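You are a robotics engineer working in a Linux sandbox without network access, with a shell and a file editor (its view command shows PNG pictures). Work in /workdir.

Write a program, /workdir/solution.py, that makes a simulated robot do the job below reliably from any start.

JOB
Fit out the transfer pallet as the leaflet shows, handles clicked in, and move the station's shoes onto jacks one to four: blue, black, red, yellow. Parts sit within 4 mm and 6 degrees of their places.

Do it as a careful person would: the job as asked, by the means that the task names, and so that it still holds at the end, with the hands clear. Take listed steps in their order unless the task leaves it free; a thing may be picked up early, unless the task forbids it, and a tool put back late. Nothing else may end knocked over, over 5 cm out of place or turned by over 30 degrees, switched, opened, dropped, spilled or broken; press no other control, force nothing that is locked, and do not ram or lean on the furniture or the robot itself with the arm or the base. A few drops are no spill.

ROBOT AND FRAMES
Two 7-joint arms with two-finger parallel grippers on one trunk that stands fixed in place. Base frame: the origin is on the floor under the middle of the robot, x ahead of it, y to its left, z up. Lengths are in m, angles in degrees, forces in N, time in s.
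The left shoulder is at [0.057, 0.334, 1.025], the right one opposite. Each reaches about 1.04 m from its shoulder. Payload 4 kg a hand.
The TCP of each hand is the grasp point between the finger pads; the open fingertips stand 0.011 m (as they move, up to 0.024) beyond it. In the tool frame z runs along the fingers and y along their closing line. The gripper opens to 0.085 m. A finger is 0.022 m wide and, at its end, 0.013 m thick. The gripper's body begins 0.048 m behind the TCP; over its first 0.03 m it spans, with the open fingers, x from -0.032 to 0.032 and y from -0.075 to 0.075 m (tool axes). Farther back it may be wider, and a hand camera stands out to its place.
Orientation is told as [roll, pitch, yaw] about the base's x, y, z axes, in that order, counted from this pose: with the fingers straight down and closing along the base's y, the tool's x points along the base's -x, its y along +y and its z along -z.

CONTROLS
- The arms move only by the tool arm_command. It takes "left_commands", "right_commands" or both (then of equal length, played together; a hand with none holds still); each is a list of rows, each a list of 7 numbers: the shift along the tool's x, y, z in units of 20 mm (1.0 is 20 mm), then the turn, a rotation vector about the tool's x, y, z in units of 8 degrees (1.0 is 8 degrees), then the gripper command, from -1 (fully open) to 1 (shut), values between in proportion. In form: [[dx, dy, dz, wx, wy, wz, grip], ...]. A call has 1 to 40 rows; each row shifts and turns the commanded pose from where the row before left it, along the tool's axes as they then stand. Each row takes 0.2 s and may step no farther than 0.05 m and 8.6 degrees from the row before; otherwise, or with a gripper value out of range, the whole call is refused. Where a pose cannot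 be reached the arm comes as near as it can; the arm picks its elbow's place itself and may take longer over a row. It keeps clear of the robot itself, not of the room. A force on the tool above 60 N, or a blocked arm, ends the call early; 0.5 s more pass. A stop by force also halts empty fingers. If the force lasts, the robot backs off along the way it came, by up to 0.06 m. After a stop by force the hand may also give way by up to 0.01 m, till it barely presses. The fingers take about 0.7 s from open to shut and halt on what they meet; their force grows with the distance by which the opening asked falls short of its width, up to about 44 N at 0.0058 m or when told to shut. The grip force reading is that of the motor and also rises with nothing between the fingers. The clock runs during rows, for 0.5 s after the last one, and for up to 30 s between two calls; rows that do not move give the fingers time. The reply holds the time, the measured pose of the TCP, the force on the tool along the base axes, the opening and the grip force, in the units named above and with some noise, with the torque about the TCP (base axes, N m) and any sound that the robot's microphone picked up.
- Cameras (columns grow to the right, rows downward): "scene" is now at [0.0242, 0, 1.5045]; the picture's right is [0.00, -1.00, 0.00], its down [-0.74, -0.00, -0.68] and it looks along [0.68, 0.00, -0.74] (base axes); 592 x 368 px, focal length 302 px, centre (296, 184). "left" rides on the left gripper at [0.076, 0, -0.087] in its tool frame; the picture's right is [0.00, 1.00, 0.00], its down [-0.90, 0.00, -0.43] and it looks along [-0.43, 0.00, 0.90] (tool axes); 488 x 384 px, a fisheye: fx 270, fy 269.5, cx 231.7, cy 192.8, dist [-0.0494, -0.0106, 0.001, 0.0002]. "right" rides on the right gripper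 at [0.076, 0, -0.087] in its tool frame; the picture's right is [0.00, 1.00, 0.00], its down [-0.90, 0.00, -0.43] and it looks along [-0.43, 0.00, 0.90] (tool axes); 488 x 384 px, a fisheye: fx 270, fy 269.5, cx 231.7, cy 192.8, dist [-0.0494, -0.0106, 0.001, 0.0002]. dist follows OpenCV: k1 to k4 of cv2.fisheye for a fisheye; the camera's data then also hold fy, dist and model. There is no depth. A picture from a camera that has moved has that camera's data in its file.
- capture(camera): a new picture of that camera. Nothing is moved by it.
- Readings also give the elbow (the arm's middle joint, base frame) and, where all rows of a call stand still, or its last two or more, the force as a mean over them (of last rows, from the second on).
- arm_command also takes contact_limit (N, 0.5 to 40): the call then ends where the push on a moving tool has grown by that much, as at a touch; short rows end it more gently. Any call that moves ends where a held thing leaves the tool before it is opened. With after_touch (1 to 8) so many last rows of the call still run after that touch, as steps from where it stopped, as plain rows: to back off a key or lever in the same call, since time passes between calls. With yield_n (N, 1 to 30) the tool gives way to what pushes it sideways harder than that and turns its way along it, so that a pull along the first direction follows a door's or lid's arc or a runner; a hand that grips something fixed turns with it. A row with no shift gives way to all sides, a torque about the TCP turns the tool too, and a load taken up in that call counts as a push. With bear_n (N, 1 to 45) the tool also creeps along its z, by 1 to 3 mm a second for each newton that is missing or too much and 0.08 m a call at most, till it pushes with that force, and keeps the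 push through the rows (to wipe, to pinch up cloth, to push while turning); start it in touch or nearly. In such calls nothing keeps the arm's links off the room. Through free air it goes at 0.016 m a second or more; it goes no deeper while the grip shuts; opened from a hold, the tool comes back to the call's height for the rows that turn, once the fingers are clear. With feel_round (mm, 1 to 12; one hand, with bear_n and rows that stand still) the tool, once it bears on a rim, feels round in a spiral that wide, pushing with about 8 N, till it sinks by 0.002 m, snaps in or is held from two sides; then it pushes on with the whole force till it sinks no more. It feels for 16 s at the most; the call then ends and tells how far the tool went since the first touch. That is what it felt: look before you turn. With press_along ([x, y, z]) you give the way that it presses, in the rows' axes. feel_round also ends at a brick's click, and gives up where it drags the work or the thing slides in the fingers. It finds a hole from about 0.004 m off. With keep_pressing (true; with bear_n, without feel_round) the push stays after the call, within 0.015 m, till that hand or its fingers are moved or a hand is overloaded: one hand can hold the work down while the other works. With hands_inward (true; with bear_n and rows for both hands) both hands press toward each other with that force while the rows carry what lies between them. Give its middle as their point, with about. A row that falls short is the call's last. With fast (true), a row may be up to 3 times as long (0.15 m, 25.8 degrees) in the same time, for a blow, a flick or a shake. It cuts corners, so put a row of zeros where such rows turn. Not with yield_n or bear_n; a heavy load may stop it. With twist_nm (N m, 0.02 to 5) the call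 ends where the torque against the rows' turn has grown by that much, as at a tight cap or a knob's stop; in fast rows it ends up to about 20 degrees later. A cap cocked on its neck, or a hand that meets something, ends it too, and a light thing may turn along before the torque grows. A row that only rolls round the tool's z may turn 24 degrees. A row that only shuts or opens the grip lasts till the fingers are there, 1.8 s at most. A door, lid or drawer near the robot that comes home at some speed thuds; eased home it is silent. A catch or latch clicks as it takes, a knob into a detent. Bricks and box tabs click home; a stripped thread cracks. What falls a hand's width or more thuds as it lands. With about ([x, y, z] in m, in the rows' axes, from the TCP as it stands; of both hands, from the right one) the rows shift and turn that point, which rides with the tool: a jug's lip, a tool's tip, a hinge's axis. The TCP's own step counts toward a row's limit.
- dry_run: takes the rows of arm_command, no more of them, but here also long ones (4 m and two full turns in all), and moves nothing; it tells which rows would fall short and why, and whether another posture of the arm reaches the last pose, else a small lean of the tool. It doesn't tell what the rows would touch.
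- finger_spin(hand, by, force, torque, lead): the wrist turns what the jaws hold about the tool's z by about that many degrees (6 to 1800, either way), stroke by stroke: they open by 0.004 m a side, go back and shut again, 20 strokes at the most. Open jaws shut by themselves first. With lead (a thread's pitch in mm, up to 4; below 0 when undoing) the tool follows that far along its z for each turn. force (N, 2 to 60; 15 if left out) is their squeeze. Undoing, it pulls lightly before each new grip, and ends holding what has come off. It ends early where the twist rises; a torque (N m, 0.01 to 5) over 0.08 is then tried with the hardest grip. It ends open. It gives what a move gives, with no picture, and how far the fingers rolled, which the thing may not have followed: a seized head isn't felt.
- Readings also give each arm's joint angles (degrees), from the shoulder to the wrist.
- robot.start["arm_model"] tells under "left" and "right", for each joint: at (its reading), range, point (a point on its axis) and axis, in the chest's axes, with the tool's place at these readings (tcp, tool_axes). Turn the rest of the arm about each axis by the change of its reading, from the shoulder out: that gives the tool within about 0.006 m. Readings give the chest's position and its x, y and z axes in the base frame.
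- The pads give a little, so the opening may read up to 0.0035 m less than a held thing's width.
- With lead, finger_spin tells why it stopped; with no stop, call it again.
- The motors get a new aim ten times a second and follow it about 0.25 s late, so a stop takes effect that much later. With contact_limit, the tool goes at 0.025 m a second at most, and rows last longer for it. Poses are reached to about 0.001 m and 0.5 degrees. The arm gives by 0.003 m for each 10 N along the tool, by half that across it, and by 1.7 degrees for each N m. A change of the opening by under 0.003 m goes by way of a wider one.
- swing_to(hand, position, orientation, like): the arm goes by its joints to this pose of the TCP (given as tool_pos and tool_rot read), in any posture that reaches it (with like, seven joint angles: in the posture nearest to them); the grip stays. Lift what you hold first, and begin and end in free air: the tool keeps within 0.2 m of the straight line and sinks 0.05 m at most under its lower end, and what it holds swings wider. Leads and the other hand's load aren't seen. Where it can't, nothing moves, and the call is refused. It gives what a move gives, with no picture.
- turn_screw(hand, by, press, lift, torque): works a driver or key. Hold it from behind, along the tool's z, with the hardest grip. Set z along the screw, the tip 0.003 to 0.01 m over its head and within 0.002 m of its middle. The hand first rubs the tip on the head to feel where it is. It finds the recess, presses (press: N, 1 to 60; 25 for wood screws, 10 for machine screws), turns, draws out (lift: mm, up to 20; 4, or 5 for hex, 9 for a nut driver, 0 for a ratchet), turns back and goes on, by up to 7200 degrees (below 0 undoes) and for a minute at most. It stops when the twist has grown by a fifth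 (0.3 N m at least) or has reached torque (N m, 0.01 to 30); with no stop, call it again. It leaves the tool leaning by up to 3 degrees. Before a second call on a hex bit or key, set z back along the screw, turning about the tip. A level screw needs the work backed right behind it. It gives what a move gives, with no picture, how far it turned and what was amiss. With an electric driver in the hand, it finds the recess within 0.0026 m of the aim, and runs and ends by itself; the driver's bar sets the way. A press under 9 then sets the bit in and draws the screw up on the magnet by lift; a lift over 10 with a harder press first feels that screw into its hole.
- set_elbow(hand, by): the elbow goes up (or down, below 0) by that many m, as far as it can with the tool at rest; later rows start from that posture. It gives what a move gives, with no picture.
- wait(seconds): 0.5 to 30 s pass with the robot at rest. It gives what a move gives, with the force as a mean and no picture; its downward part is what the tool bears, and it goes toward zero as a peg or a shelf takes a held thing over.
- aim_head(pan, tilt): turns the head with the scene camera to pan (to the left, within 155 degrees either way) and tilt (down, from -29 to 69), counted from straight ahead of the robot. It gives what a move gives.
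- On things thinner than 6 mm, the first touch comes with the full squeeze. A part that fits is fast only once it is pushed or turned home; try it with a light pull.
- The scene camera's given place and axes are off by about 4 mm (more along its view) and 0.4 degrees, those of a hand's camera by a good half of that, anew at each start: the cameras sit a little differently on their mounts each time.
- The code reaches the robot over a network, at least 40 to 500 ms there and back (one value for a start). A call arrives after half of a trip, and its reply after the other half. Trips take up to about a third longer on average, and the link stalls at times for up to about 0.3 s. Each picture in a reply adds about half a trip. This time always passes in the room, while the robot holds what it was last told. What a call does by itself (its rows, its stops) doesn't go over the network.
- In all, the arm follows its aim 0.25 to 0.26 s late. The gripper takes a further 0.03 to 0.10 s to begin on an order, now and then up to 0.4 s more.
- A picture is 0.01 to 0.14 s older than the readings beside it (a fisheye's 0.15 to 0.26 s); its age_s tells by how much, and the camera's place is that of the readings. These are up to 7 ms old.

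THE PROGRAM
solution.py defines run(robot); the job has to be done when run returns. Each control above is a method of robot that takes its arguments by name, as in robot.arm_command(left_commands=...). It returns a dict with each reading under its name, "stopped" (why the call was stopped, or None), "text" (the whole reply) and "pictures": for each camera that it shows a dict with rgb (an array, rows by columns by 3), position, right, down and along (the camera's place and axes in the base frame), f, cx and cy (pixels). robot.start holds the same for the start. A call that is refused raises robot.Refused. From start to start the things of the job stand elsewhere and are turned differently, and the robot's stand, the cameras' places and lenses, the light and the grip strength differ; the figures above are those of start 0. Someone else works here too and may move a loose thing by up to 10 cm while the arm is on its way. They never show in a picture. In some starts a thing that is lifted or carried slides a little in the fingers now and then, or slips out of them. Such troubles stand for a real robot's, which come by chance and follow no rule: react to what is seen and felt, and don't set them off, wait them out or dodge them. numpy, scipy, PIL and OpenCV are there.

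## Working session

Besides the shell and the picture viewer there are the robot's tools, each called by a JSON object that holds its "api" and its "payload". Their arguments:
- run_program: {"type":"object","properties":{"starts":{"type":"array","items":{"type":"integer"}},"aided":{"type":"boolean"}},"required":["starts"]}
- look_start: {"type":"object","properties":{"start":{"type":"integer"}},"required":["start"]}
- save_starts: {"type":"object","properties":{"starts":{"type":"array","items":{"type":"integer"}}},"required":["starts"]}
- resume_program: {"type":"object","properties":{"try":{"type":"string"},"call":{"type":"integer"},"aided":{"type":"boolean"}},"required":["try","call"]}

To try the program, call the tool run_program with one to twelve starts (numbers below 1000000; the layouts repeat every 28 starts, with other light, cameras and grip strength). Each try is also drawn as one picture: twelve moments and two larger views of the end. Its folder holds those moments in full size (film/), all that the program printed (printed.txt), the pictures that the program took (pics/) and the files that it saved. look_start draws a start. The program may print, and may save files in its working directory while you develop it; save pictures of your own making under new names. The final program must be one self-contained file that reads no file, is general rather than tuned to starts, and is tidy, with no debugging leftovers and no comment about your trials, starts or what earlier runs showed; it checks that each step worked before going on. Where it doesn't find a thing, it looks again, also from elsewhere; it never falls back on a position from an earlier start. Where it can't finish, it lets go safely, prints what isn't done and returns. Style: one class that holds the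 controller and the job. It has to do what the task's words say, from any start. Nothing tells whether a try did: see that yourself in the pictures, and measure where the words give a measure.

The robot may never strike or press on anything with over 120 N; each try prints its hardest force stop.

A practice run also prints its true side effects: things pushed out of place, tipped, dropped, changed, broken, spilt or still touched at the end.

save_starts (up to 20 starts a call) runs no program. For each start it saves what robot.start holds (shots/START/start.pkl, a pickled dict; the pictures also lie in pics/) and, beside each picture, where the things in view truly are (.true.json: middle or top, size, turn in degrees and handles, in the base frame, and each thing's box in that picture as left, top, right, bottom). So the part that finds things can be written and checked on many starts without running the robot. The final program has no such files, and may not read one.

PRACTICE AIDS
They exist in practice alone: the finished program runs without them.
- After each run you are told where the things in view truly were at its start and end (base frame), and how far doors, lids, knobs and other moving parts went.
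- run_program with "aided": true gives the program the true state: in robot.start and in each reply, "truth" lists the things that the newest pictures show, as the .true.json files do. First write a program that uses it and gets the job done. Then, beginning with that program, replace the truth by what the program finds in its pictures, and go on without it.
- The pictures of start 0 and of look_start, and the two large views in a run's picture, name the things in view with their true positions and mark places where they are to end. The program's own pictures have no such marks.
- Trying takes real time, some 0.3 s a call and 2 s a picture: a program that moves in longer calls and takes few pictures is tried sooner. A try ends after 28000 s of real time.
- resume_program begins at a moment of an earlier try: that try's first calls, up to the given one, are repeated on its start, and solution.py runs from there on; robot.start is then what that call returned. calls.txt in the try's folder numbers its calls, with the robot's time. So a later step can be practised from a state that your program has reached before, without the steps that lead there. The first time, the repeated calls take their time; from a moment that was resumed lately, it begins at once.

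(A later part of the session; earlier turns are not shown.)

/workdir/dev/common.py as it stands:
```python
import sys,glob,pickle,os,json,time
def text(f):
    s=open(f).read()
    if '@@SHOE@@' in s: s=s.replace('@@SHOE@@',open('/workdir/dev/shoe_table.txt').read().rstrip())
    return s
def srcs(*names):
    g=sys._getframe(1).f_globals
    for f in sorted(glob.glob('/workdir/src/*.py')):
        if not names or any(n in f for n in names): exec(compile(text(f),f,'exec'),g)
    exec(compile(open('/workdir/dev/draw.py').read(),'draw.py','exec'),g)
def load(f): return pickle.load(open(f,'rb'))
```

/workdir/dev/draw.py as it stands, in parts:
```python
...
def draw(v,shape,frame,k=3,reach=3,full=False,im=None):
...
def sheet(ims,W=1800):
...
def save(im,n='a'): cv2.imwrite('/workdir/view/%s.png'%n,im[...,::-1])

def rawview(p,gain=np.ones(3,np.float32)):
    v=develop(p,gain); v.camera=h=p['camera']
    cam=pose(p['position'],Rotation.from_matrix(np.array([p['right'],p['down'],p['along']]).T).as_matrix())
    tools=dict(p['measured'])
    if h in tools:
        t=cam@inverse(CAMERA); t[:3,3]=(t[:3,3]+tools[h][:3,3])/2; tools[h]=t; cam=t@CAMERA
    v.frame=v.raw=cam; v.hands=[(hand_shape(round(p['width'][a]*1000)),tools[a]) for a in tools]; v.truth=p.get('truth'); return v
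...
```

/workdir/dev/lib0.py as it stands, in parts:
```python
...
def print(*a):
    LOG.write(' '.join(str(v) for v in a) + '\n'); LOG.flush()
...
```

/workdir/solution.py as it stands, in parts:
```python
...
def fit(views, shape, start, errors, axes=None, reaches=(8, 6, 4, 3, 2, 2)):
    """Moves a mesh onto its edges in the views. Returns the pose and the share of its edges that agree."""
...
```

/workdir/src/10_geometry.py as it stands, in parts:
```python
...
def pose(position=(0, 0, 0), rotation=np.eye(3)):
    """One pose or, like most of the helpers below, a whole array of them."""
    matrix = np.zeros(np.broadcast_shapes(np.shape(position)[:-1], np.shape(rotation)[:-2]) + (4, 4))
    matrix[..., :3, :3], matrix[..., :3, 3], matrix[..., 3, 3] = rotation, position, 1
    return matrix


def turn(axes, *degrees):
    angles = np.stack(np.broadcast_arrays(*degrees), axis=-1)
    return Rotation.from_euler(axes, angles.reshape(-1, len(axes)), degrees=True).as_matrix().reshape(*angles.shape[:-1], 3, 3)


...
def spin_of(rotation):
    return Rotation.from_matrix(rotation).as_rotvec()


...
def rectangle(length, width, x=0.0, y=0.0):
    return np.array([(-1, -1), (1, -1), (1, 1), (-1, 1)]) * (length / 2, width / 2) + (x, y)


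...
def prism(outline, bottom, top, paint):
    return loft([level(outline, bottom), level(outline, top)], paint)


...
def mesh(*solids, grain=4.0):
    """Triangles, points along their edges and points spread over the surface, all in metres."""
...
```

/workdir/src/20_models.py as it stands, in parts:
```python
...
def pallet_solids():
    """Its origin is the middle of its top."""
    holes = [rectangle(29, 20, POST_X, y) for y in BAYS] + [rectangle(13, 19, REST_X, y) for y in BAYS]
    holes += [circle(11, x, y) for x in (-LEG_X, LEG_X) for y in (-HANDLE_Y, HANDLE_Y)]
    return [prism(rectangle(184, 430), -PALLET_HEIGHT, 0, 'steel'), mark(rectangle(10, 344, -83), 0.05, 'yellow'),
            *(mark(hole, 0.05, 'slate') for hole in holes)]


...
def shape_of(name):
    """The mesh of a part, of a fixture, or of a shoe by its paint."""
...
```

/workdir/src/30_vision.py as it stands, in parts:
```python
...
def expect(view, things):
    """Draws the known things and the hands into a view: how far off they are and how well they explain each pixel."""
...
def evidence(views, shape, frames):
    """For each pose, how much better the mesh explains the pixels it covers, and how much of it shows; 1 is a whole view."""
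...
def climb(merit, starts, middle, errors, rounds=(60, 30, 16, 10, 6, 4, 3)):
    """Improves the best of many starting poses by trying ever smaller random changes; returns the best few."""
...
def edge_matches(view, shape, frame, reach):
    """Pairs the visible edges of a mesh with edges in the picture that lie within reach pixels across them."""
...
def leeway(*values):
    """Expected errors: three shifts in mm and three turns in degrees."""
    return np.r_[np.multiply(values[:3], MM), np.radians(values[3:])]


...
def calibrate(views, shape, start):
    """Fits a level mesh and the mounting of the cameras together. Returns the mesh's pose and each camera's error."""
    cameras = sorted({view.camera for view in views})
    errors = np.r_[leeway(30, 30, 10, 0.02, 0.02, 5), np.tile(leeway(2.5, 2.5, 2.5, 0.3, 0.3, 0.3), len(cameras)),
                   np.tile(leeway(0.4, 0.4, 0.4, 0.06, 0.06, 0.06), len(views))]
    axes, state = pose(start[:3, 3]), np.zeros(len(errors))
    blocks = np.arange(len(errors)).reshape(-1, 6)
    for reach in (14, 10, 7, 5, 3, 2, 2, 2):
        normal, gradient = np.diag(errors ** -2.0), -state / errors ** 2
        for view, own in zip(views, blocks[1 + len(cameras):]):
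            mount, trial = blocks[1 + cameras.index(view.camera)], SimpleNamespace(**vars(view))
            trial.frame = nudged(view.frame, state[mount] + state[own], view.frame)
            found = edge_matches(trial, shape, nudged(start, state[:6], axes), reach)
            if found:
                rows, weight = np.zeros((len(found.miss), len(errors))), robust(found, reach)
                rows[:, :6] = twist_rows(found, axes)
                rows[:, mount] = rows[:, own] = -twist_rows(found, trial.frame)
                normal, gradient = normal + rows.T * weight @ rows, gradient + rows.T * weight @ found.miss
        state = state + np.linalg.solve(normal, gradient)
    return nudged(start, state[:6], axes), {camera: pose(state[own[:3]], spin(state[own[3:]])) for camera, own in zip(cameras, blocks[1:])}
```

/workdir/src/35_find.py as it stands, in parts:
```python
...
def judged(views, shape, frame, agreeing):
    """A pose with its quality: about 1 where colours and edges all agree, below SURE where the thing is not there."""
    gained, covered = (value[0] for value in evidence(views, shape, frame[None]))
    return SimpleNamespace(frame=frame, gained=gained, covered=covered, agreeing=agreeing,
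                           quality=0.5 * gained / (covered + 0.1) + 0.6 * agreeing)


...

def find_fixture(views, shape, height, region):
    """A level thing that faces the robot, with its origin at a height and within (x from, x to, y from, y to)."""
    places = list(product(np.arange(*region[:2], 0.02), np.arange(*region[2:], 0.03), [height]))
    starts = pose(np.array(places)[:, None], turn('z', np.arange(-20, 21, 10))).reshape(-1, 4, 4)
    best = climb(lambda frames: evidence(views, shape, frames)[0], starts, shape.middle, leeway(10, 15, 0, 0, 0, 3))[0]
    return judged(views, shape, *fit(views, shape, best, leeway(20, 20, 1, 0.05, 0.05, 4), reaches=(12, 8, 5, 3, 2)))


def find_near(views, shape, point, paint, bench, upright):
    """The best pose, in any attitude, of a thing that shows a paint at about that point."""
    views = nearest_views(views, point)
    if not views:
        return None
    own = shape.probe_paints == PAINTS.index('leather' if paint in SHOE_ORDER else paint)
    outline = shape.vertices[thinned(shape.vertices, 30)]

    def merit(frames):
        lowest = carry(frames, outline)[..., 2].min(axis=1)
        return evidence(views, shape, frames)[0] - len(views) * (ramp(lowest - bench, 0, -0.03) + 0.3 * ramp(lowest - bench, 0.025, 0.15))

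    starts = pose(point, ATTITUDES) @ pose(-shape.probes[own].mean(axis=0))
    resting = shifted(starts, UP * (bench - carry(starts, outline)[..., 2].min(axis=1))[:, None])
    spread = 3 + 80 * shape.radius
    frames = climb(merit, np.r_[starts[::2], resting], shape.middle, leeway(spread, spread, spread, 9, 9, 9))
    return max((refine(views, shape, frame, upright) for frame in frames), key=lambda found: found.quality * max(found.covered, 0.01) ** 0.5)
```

View /workdir/view/a.png

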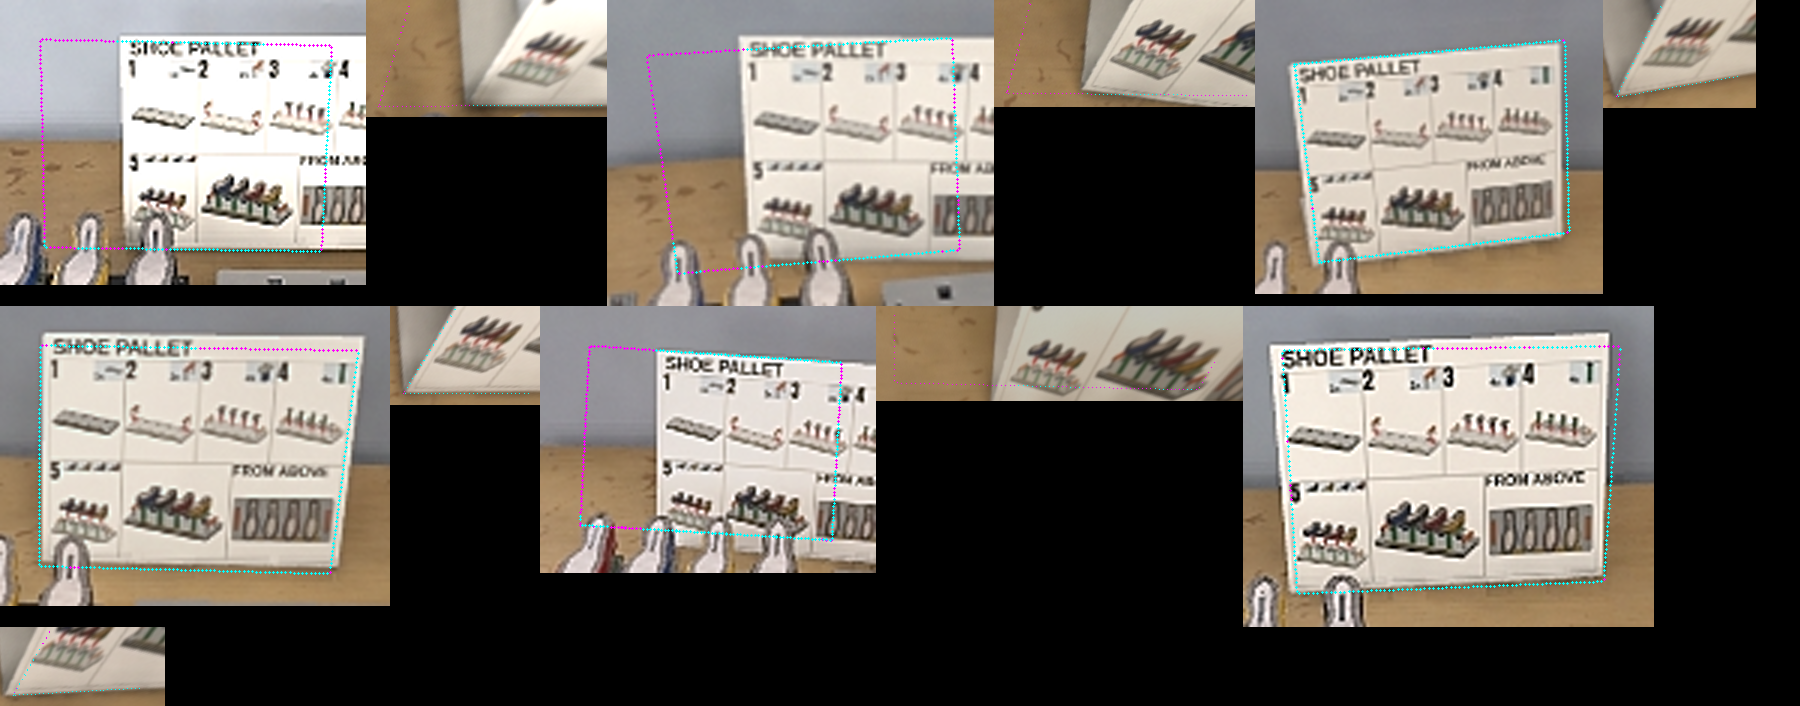

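```bash
cd /workdir && python3 - <<'E'
s=open('src/35_find.py').read()
a=s.index('def find_fixture'); b=s.index('def find_near')
s=s[:a]+'''def find_fixture(views, shape, height, region):
    """A level thing that faces the robot, with its origin at a height and within (x from, x to, y from, y to)."""
    def merit(frames):
        return evidence(views, shape, frames)[0]

    places = list(product(np.arange(*region[:2], 0.02), np.arange(*region[2:], 0.03), [height]))
    starts = pose(np.array(places)[:, None], turn('z', np.arange(-20, 21, 10))).reshape(-1, 4, 4)
    starts, found = starts[np.argsort(-merit(starts))], []
    while len(starts) and len(found) < 8:
        close = np.linalg.norm(starts[:, :3, 3] - starts[0, :3, 3], axis=1) < 0.12
        best = climb(merit, starts[close][:12], shape.middle, leeway(10, 15, 0, 0, 0, 3), rounds=(12, 6, 4, 2, 1, 1))[0]
        found.append(judged(views, shape, *fit(views, shape, best, leeway(20, 20, 1, 0.05, 0.05, 4), reaches=(12, 8, 5, 3, 2))))
        starts = starts[~close]
    return max(found, key=lambda one: one.quality * min(one.covered, 0.5))


'''+s[b:]
open('src/35_find.py','w').write(s)
E
cat > dev/t13.py <<'E'
import sys; sys.path.insert(0,'dev')
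from common import *
srcs('10_','20_','30_','35_')
ims=[]
for s in (1,2,3,8,11,14):
    V=[rawview(load('runs/010_start%d/v%02d.pkl'%(s,k))) for k in range(13)]
    for v in V: expect(v,[])
    p=find_fixture(V[:1],shape_of('pallet'),0.764,(0.5,1.0,-0.7,0.5))
    P,M=calibrate(V[1:],shape_of('pallet'),p.frame)
    for v in V[1:]: v.frame=v.raw@M[v.camera]
    print(s,p.frame[:3,3],p.quality,P[:3,3]*1000)
    for W,H in ((420,297),(430,304),(440,311)):
      sh=mesh(prism(rectangle(H,W,H/2),-1,0,'white'),grain=10.0)
      f=pose((0.955,p.frame[1,3]+0.13,0.74),turn('y',-62))
      f,a=fit(V,sh,f,leeway(30,30,2,1,8,8),reaches=(30,25,20,14,10,8,5,3,2,2))
      print('  ',W,(f[:3,3]-P[:3,3])*1000,Rotation.from_matrix(f[:3,:3]).as_euler('ZYX',degrees=True),a)
    ims.append(draw(V[0],sh,f,k=3)); ims.append(draw(V[7],sh,f,k=1))
save(sheet(ims))
E
python3 dev/t13.py
```

```text
1 [ 0.77 -0.24  0.76] 0.6015195643870127 [ 764.02 -246.78  760.91]
   420 [163.17 145.61 -20.71] [  1.24 -61.63  -1.04] 0.4915814161531266
   430 [164.06 147.54 -21.85] [ -0.18 -63.18   1.49] 0.5113572613022959
   440 [164.51 141.77 -22.33] [  0.07 -58.49   1.36] 0.4397894919208211
2 [ 1.03 -0.2   0.76] 0.4726343499640919 [1027.6  -199.77  764.07]
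   420 [-79.61 132.02 -30.95] [ -1.45 -67.74   3.63] 0.22875841812158035
   430 [-76.62 137.26 -35.57] [ -3.93 -71.65   5.63] 0.23675971645685476
   440 [-73.93 136.71 -38.96] [ -4.98 -72.26   7.9 ] 0.20889065542297297
3 [ 0.76 -0.24  0.76] 0.4760783322887222 [ 760.91 -245.2   763.3 ]
   420 [218.49 143.21 -17.94] [ 10.31 -60.39  -0.45] 0.6833976640941992
   430 [220.15 139.88 -18.92] [  9.88 -57.67   1.02] 0.5354198812608476
   440 [221.45 135.88 -19.42] [  9.89 -53.57   1.86] 0.48706784784315943
8 [ 0.77 -0.26  0.77] 0.5103762065772923 [ 760.75 -246.57  763.22]
   420 [192.87 136.77 -17.9 ] [  0.48 -59.04  -0.42] 0.5624024666717492
   430 [194.45 134.52 -19.61] [ -0.35 -58.32   1.72] 0.5287126163809547
   440 [195.9  130.5  -20.98] [ -0.66 -56.33   3.26] 0.4618163264329666
11 [ 0.77 -0.24  0.76] 0.5519008159789827 [ 760.36 -245.08  762.08]
   420 [201.69 137.97 -36.04] [ -9.69 -78.14   6.35] 0.1730075475838033
   430 [207.04 143.52 -36.54] [-23.79 -83.48  22.6 ] 0.14167559232134586
   440 [207.36 150.33 -41.34] [ -7.73 -84.4    3.68] 0.17003309532160052
14 [ 0.77 -0.25  0.76] 0.6293753171446153 [ 759.77 -245.34  762.16]
   420 [221.01 165.53 -14.14] [  2.   -59.52   2.45] 0.6069716286631043
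   430 [222.75 163.39 -15.8 ] [  1.37 -58.35   4.27] 0.547523667156491
   440 [225.25 159.52 -18.06] [  1.3  -56.41   5.53] 0.49046447538951643
```

```bash
cd /workdir && cat > dev/t13.py <<'E'
import sys; sys.path.insert(0,'dev')
from common import *
srcs('10_','20_','30_','35_')
ims=[]
for s,y0 in ((1,-245),(2,-345),(3,-245),(8,-245),(11,-245),(14,-245)):
    if s==2: continue
    V=[rawview(load('runs/010_start%d/v%02d.pkl'%(s,k))) for k in range(13)]
    for v in V: expect(v,[])
    T=time.time()
    p=find_fixture([V[i] for i in (0,1,5,8,9)],shape_of('pallet'),0.764,(0.5,1.0,-0.7,0.5))
    P,M=calibrate(V,shape_of('pallet'),p.frame)
    for v in V: v.frame=v.raw@M[v.camera]
    print(s,p.frame[:3,3]*1000,'%.2f %.2f'%(p.quality,p.agreeing),P[:3,3]*1000-(760,y0,764),time.time()-T)
    for c in M: print('    ',c,M[c][:3,3]*1000,np.degrees(spin_of(M[c][:3,:3])))
    print('   ',np.round([fit([v],shape_of('pallet'),P,leeway(.01,.01,.01,.001,.001,.001),reaches=(2,))[1] for v in V],2))
    if s==1: ims=[draw(v,shape_of('pallet'),P,k=1.5) for v in V[1:6]+V[9:]]
V=[rawview(load('runs/010_start%d/v%02d.pkl'%(2,k))) for k in range(13)]
for v in V: expect(v,[])
p=find_fixture([V[i] for i in (0,1,5,8,9)],shape_of('pallet'),0.764,(0.5,1.0,-0.7,0.5)); P,M=calibrate(V,shape_of('pallet'),p.frame); print(p.frame[:3,3],P[:3,3]*1000)
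save(sheet(ims,1980))
E
sed -i 's/np.tile(leeway(2.5, 2.5, 2.5, 0.3, 0.3, 0.3), len(cameras))/np.tile(leeway(3, 3, 5, 0.3, 0.3, 0.3), len(cameras))/' src/30_vision.py; python3 dev/t13.py
```

```text
1 [ 759.82 -247.46  764.09] 0.46 0.33 [ 0.53 -0.57 -0.17] 4.1692962646484375
     left [-0.84  0.28  1.9 ] [ 0.03 -0.03  0.07]
     right [-1.02 -1.69 -4.74] [-0.07 -0.01  0.02]
     scene [  0.91   5.4  -12.14] [0.01 0.21 0.35]
    [0.54 0.47 0.84 0.62 0.87 0.54 0.   0.06 0.39 0.48 0.67 0.66 0.73]
3 [ 761.3  -245.99  761.38] 0.53 0.46 [ 0.93 -0.24 -0.38] 3.924715042114258
     left [-1.05  0.44 -6.32] [ 0.08 -0.23 -0.12]
     right [-0.1   0.92 -0.79] [ 0.15 -0.1   0.01]
     scene [ 1.44  0.69 -4.72] [ 0.3   0.28 -0.  ]
    [0.52 0.73 0.9  0.74 0.89 0.69 0.   0.05 0.43 0.63 0.78 0.78 0.8 ]
8 [ 765.14 -246.47  764.43] 0.41 0.24 [ 0.48 -0.59 -1.21] 3.0145184993743896
     left [-0.35  2.39 -2.67] [ 0.12 -0.02  0.16]
     right [-1.08  0.22 -3.91] [-0.19  0.2   0.14]
     scene [-0.46  2.92  4.96] [-0.13 -0.36  0.33]
    [0.53 0.56 0.86 0.67 0.84 0.68 0.   0.04 0.51 0.73 0.82 0.74 0.76]
11 [ 762.5  -243.42  759.95] 0.45 0.30 [ 0.38 -0.15 -1.56] 2.752197504043579
     left [-1.13 -0.89 -8.11] [-0.   -0.19  0.16]
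     right [-0.09 -1.47 -4.86] [-0.02  0.23 -0.15]
     scene [  0.85   2.06 -12.74] [-0.2   0.3  -0.09]
    [0.58 0.62 0.84 0.86 0.76 0.52 0.   0.06 0.42 0.7  0.74 0.75 0.8 ]
14 [ 764.38 -246.57  764.85] 0.53 0.43 [-0.21 -0.33 -1.84] 3.14935040473938
     left [1.74 1.01 0.94] [-0.26 -0.17  0.13]
     right [ 0.9   2.63 -1.76] [-0.14 -0.15  0.05]
     scene [-0.41  1.64 -2.3 ] [-0.23 -0.09  0.04]
    [0.66 0.7  0.85 0.82 0.87 0.76 0.   0.05 0.55 0.75 0.82 0.68 0.75]
[ 0.76 -0.34  0.76] [ 760.28 -344.84  762.94]
```

View /workdir/view/a.png

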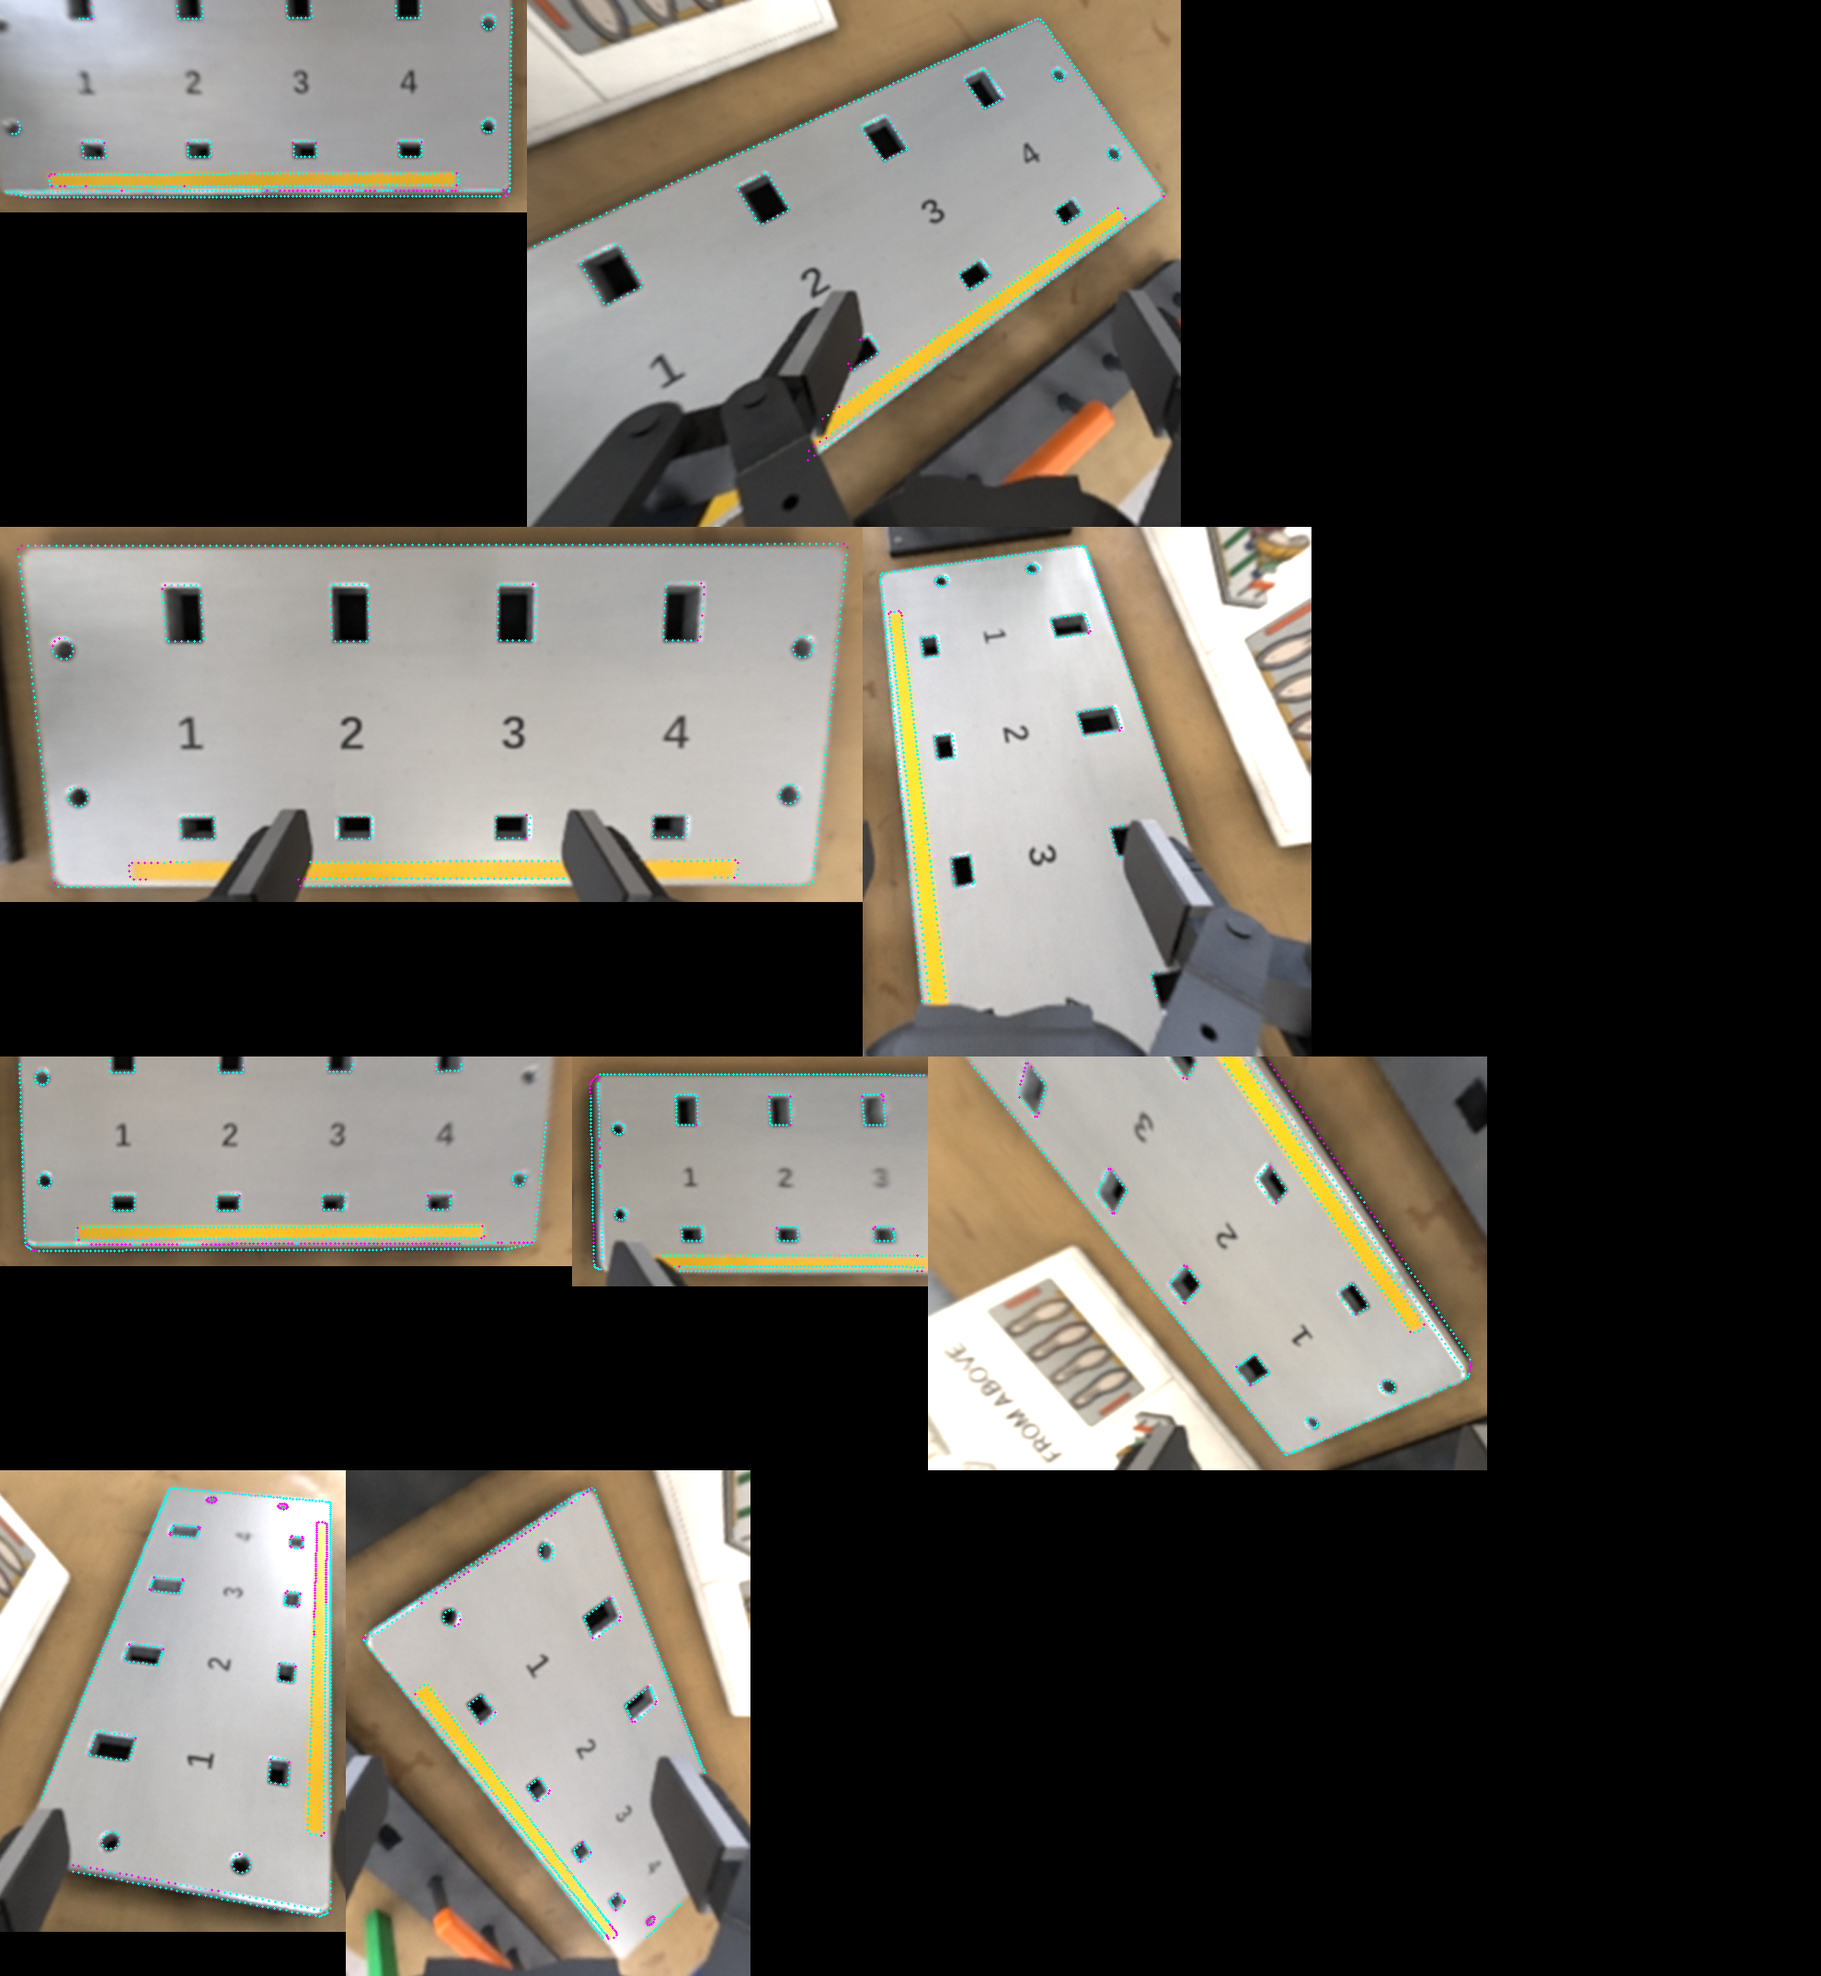

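```bash
cd /workdir && cat > dev/t14.py <<'E'
import sys; sys.path.insert(0,'dev')
from common import *
srcs('10_','20_','30_','35_')
import copy
full=shape_of('pallet')
sol=pallet_solids(); holes=mesh(*sol[2:],grain=4.0)
R={}
for s,y0 in ((1,-245),(2,-345),(3,-245),(8,-245),(11,-245),(14,-245)):
    V=[rawview(load('runs/010_start%d/v%02d.pkl'%(s,k))) for k in (1,2,3,4,5,9,10,11,12)]
    for v in V: expect(v,[])
    P,M=calibrate(V,full,pose((0.76,y0/1000,0.764)))
    for v in V: v.frame=v.raw@M[v.camera]
    for v in V:
        f,a=fit([v],holes,P,leeway(2,2,3,.1,.1,.3),reaches=(2,2,2))
        m=edge_matches(v,full,f,4)
        e=full.edge[m.index]*1000; sl=m.slope
        for name,sel,ax in (('x+',(e[:,0]>91.9),0),('x-',(e[:,0]<-91.9),0),('y+',(e[:,1]>214.9),1),('y-',e[:,1]<-214.9,1),('s+',np.abs(e[:,0]+78)<.01,0),('s-',np.abs(e[:,0]+88)<.01,0),('sy+',np.abs(e[:,1]-172)<.01,1),('sy-',np.abs(e[:,1]+172)<.01,1)):
            for lev,zs in (('top',e[:,2]>-.1),('bot',e[:,2]<-23.9)):
                k=sel&zs&(m.weight>0.3)
                if k.sum()>1: R.setdefault((name,lev),[]).append(np.median(m.miss[k]/sl[k,ax])*1000)
        R.setdefault('dz',[]).append((f[2,3]-P[2,3])*1000)
for k in R: print(k,len(R[k]),'%.2f'%np.median(R[k]),np.percentile(R[k],(20,80)))
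E
python3 dev/t14.py
```

```text
('x-', 'top') 54 0.49 [0.02 0.66]
('x-', 'bot') 18 3.27 [2.83 3.49]
('y-', 'top') 36 -0.21 [-1.17  0.3 ]
('s+', 'top') 54 0.82 [0.67 0.96]
('s-', 'top') 54 0.37 [0.14 0.6 ]
('sy-', 'top') 25 1.50 [0.99 2.21]
dz 54 0.41 [0.05 0.73]
('x+', 'top') 42 0.07 [-0.24  0.3 ]
('y+', 'top') 43 -0.32 [-0.65  0.09]
('sy+', 'top') 35 -2.10 [-2.35 -1.66]
('y+', 'bot') 18 -2.32 [-3.51 -1.79]
```

```bash
cd /workdir && sed -i "s/mark(rectangle(10, 344, -83)/mark(rectangle(10.4, 340, -82.6)/; s/prism(rectangle(184, 430), -PALLET_HEIGHT, 0, 'steel')/prism(rectangle(183.6, 430), -16, 0, 'steel')/" src/20_models.py && sed -i 's/91.9/91.7/g; s/-23.9/-10/; s/+78)/+77.4)/; s/+88)/+87.8)/; s/172/170/g' dev/t14.py && python3 dev/t14.py; sed -i 's/if s==1: ims=.*/if s==14: ims=[draw(v,shape_of("pallet"),P,k=2.5) for v in (V[5],V[10])]/' dev/t13.py; python3 dev/t13.py
```

```text
('x-', 'top') 54 0.33 [-0.1   0.49]
('x-', 'bot') 18 1.03 [0.57 2.6 ]
('y-', 'top') 36 -0.23 [-1.35  0.31]
('s+', 'top') 54 0.26 [0.12 0.42]
('s-', 'top') 54 0.21 [0.03 0.45]
('sy-', 'top') 21 -0.22 [-0.92  0.59]
dz 54 0.30 [-0.07  0.51]
('x+', 'top') 42 0.16 [-0.08  0.38]
('y+', 'top') 43 -0.25 [-0.63  0.06]
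('sy+', 'top') 32 -0.08 [-0.38  0.29]
('y+', 'bot') 18 -1.64 [-2.3  -0.58]
1 [ 758.49 -247.35  762.15] 0.54 0.42 [ 0.41 -0.34 -0.78] 2.861937999725342
     left [-0.59  0.18  3.23] [ 0.01 -0.03  0.06]
     right [-0.82 -1.59 -3.65] [-0.02 -0.09  0.03]
     scene [ 1.07  4.07 -7.94] [-0.07  0.22  0.24]
    [0.64 0.62 0.9  0.66 0.87 0.7  0.   0.02 0.52 0.52 0.81 0.67 0.75]
3 [ 760.83 -246.17  761.66] 0.63 0.54 [ 0.74 -0.29 -0.06] 2.899949789047241
     left [-1.1   0.45 -6.14] [ 0.08 -0.22 -0.15]
     right [-0.1   0.99 -0.79] [ 0.17 -0.09  0.  ]
     scene [ 1.47 -0.86 -2.5 ] [ 0.26  0.31 -0.01]
    [0.61 0.8  0.92 0.82 0.9  0.88 0.   0.04 0.41 0.72 0.86 0.81 0.78]
8 [ 761.95 -245.21  760.93] 0.56 0.44 [ 0.23 -0.54 -1.14] 2.9273645877838135
     left [-0.42  2.24 -2.33] [0.09 0.   0.17]
     right [-0.97  0.31 -3.66] [-0.17  0.16  0.14]
     scene [-0.17  2.97  6.06] [-0.14 -0.36  0.3 ]
    [0.62 0.57 0.89 0.77 0.84 0.65 0.   0.02 0.54 0.77 0.88 0.79 0.77]
11 [996.33  81.74 767.04] 0.52 0.29 [235.8  324.07   3.41] 2.7078700065612793
     left [-2.03 -1.52 -4.95] [-0.5   0.15  0.29]
     right [ 2.57  0.79 -0.08] [-0.12 -0.18  0.04]
     scene [-2.77 -1.16  9.07] [-0.2  -0.52 -0.45]
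    [0.35 0.   0.29 0.43 0.23 0.   0.   0.26 0.   0.31 0.17 0.17 0.2 ]
14 [ 762.8  -245.13  763.18] 0.65 0.55 [-0.44 -0.29 -1.79] 4.230280637741089
     left [1.77 0.84 1.2 ] [-0.3  -0.16  0.14]
     right [ 1.01  2.78 -1.48] [-0.11 -0.19  0.07]
     scene [-0.27  2.58 -2.49] [-0.18 -0.09  0.09]
    [0.7  0.67 0.91 0.86 0.89 0.77 0.   0.03 0.61 0.77 0.9  0.71 0.73]
[ 0.76 -0.34  0.76] [ 760.16 -344.87  763.16]
```

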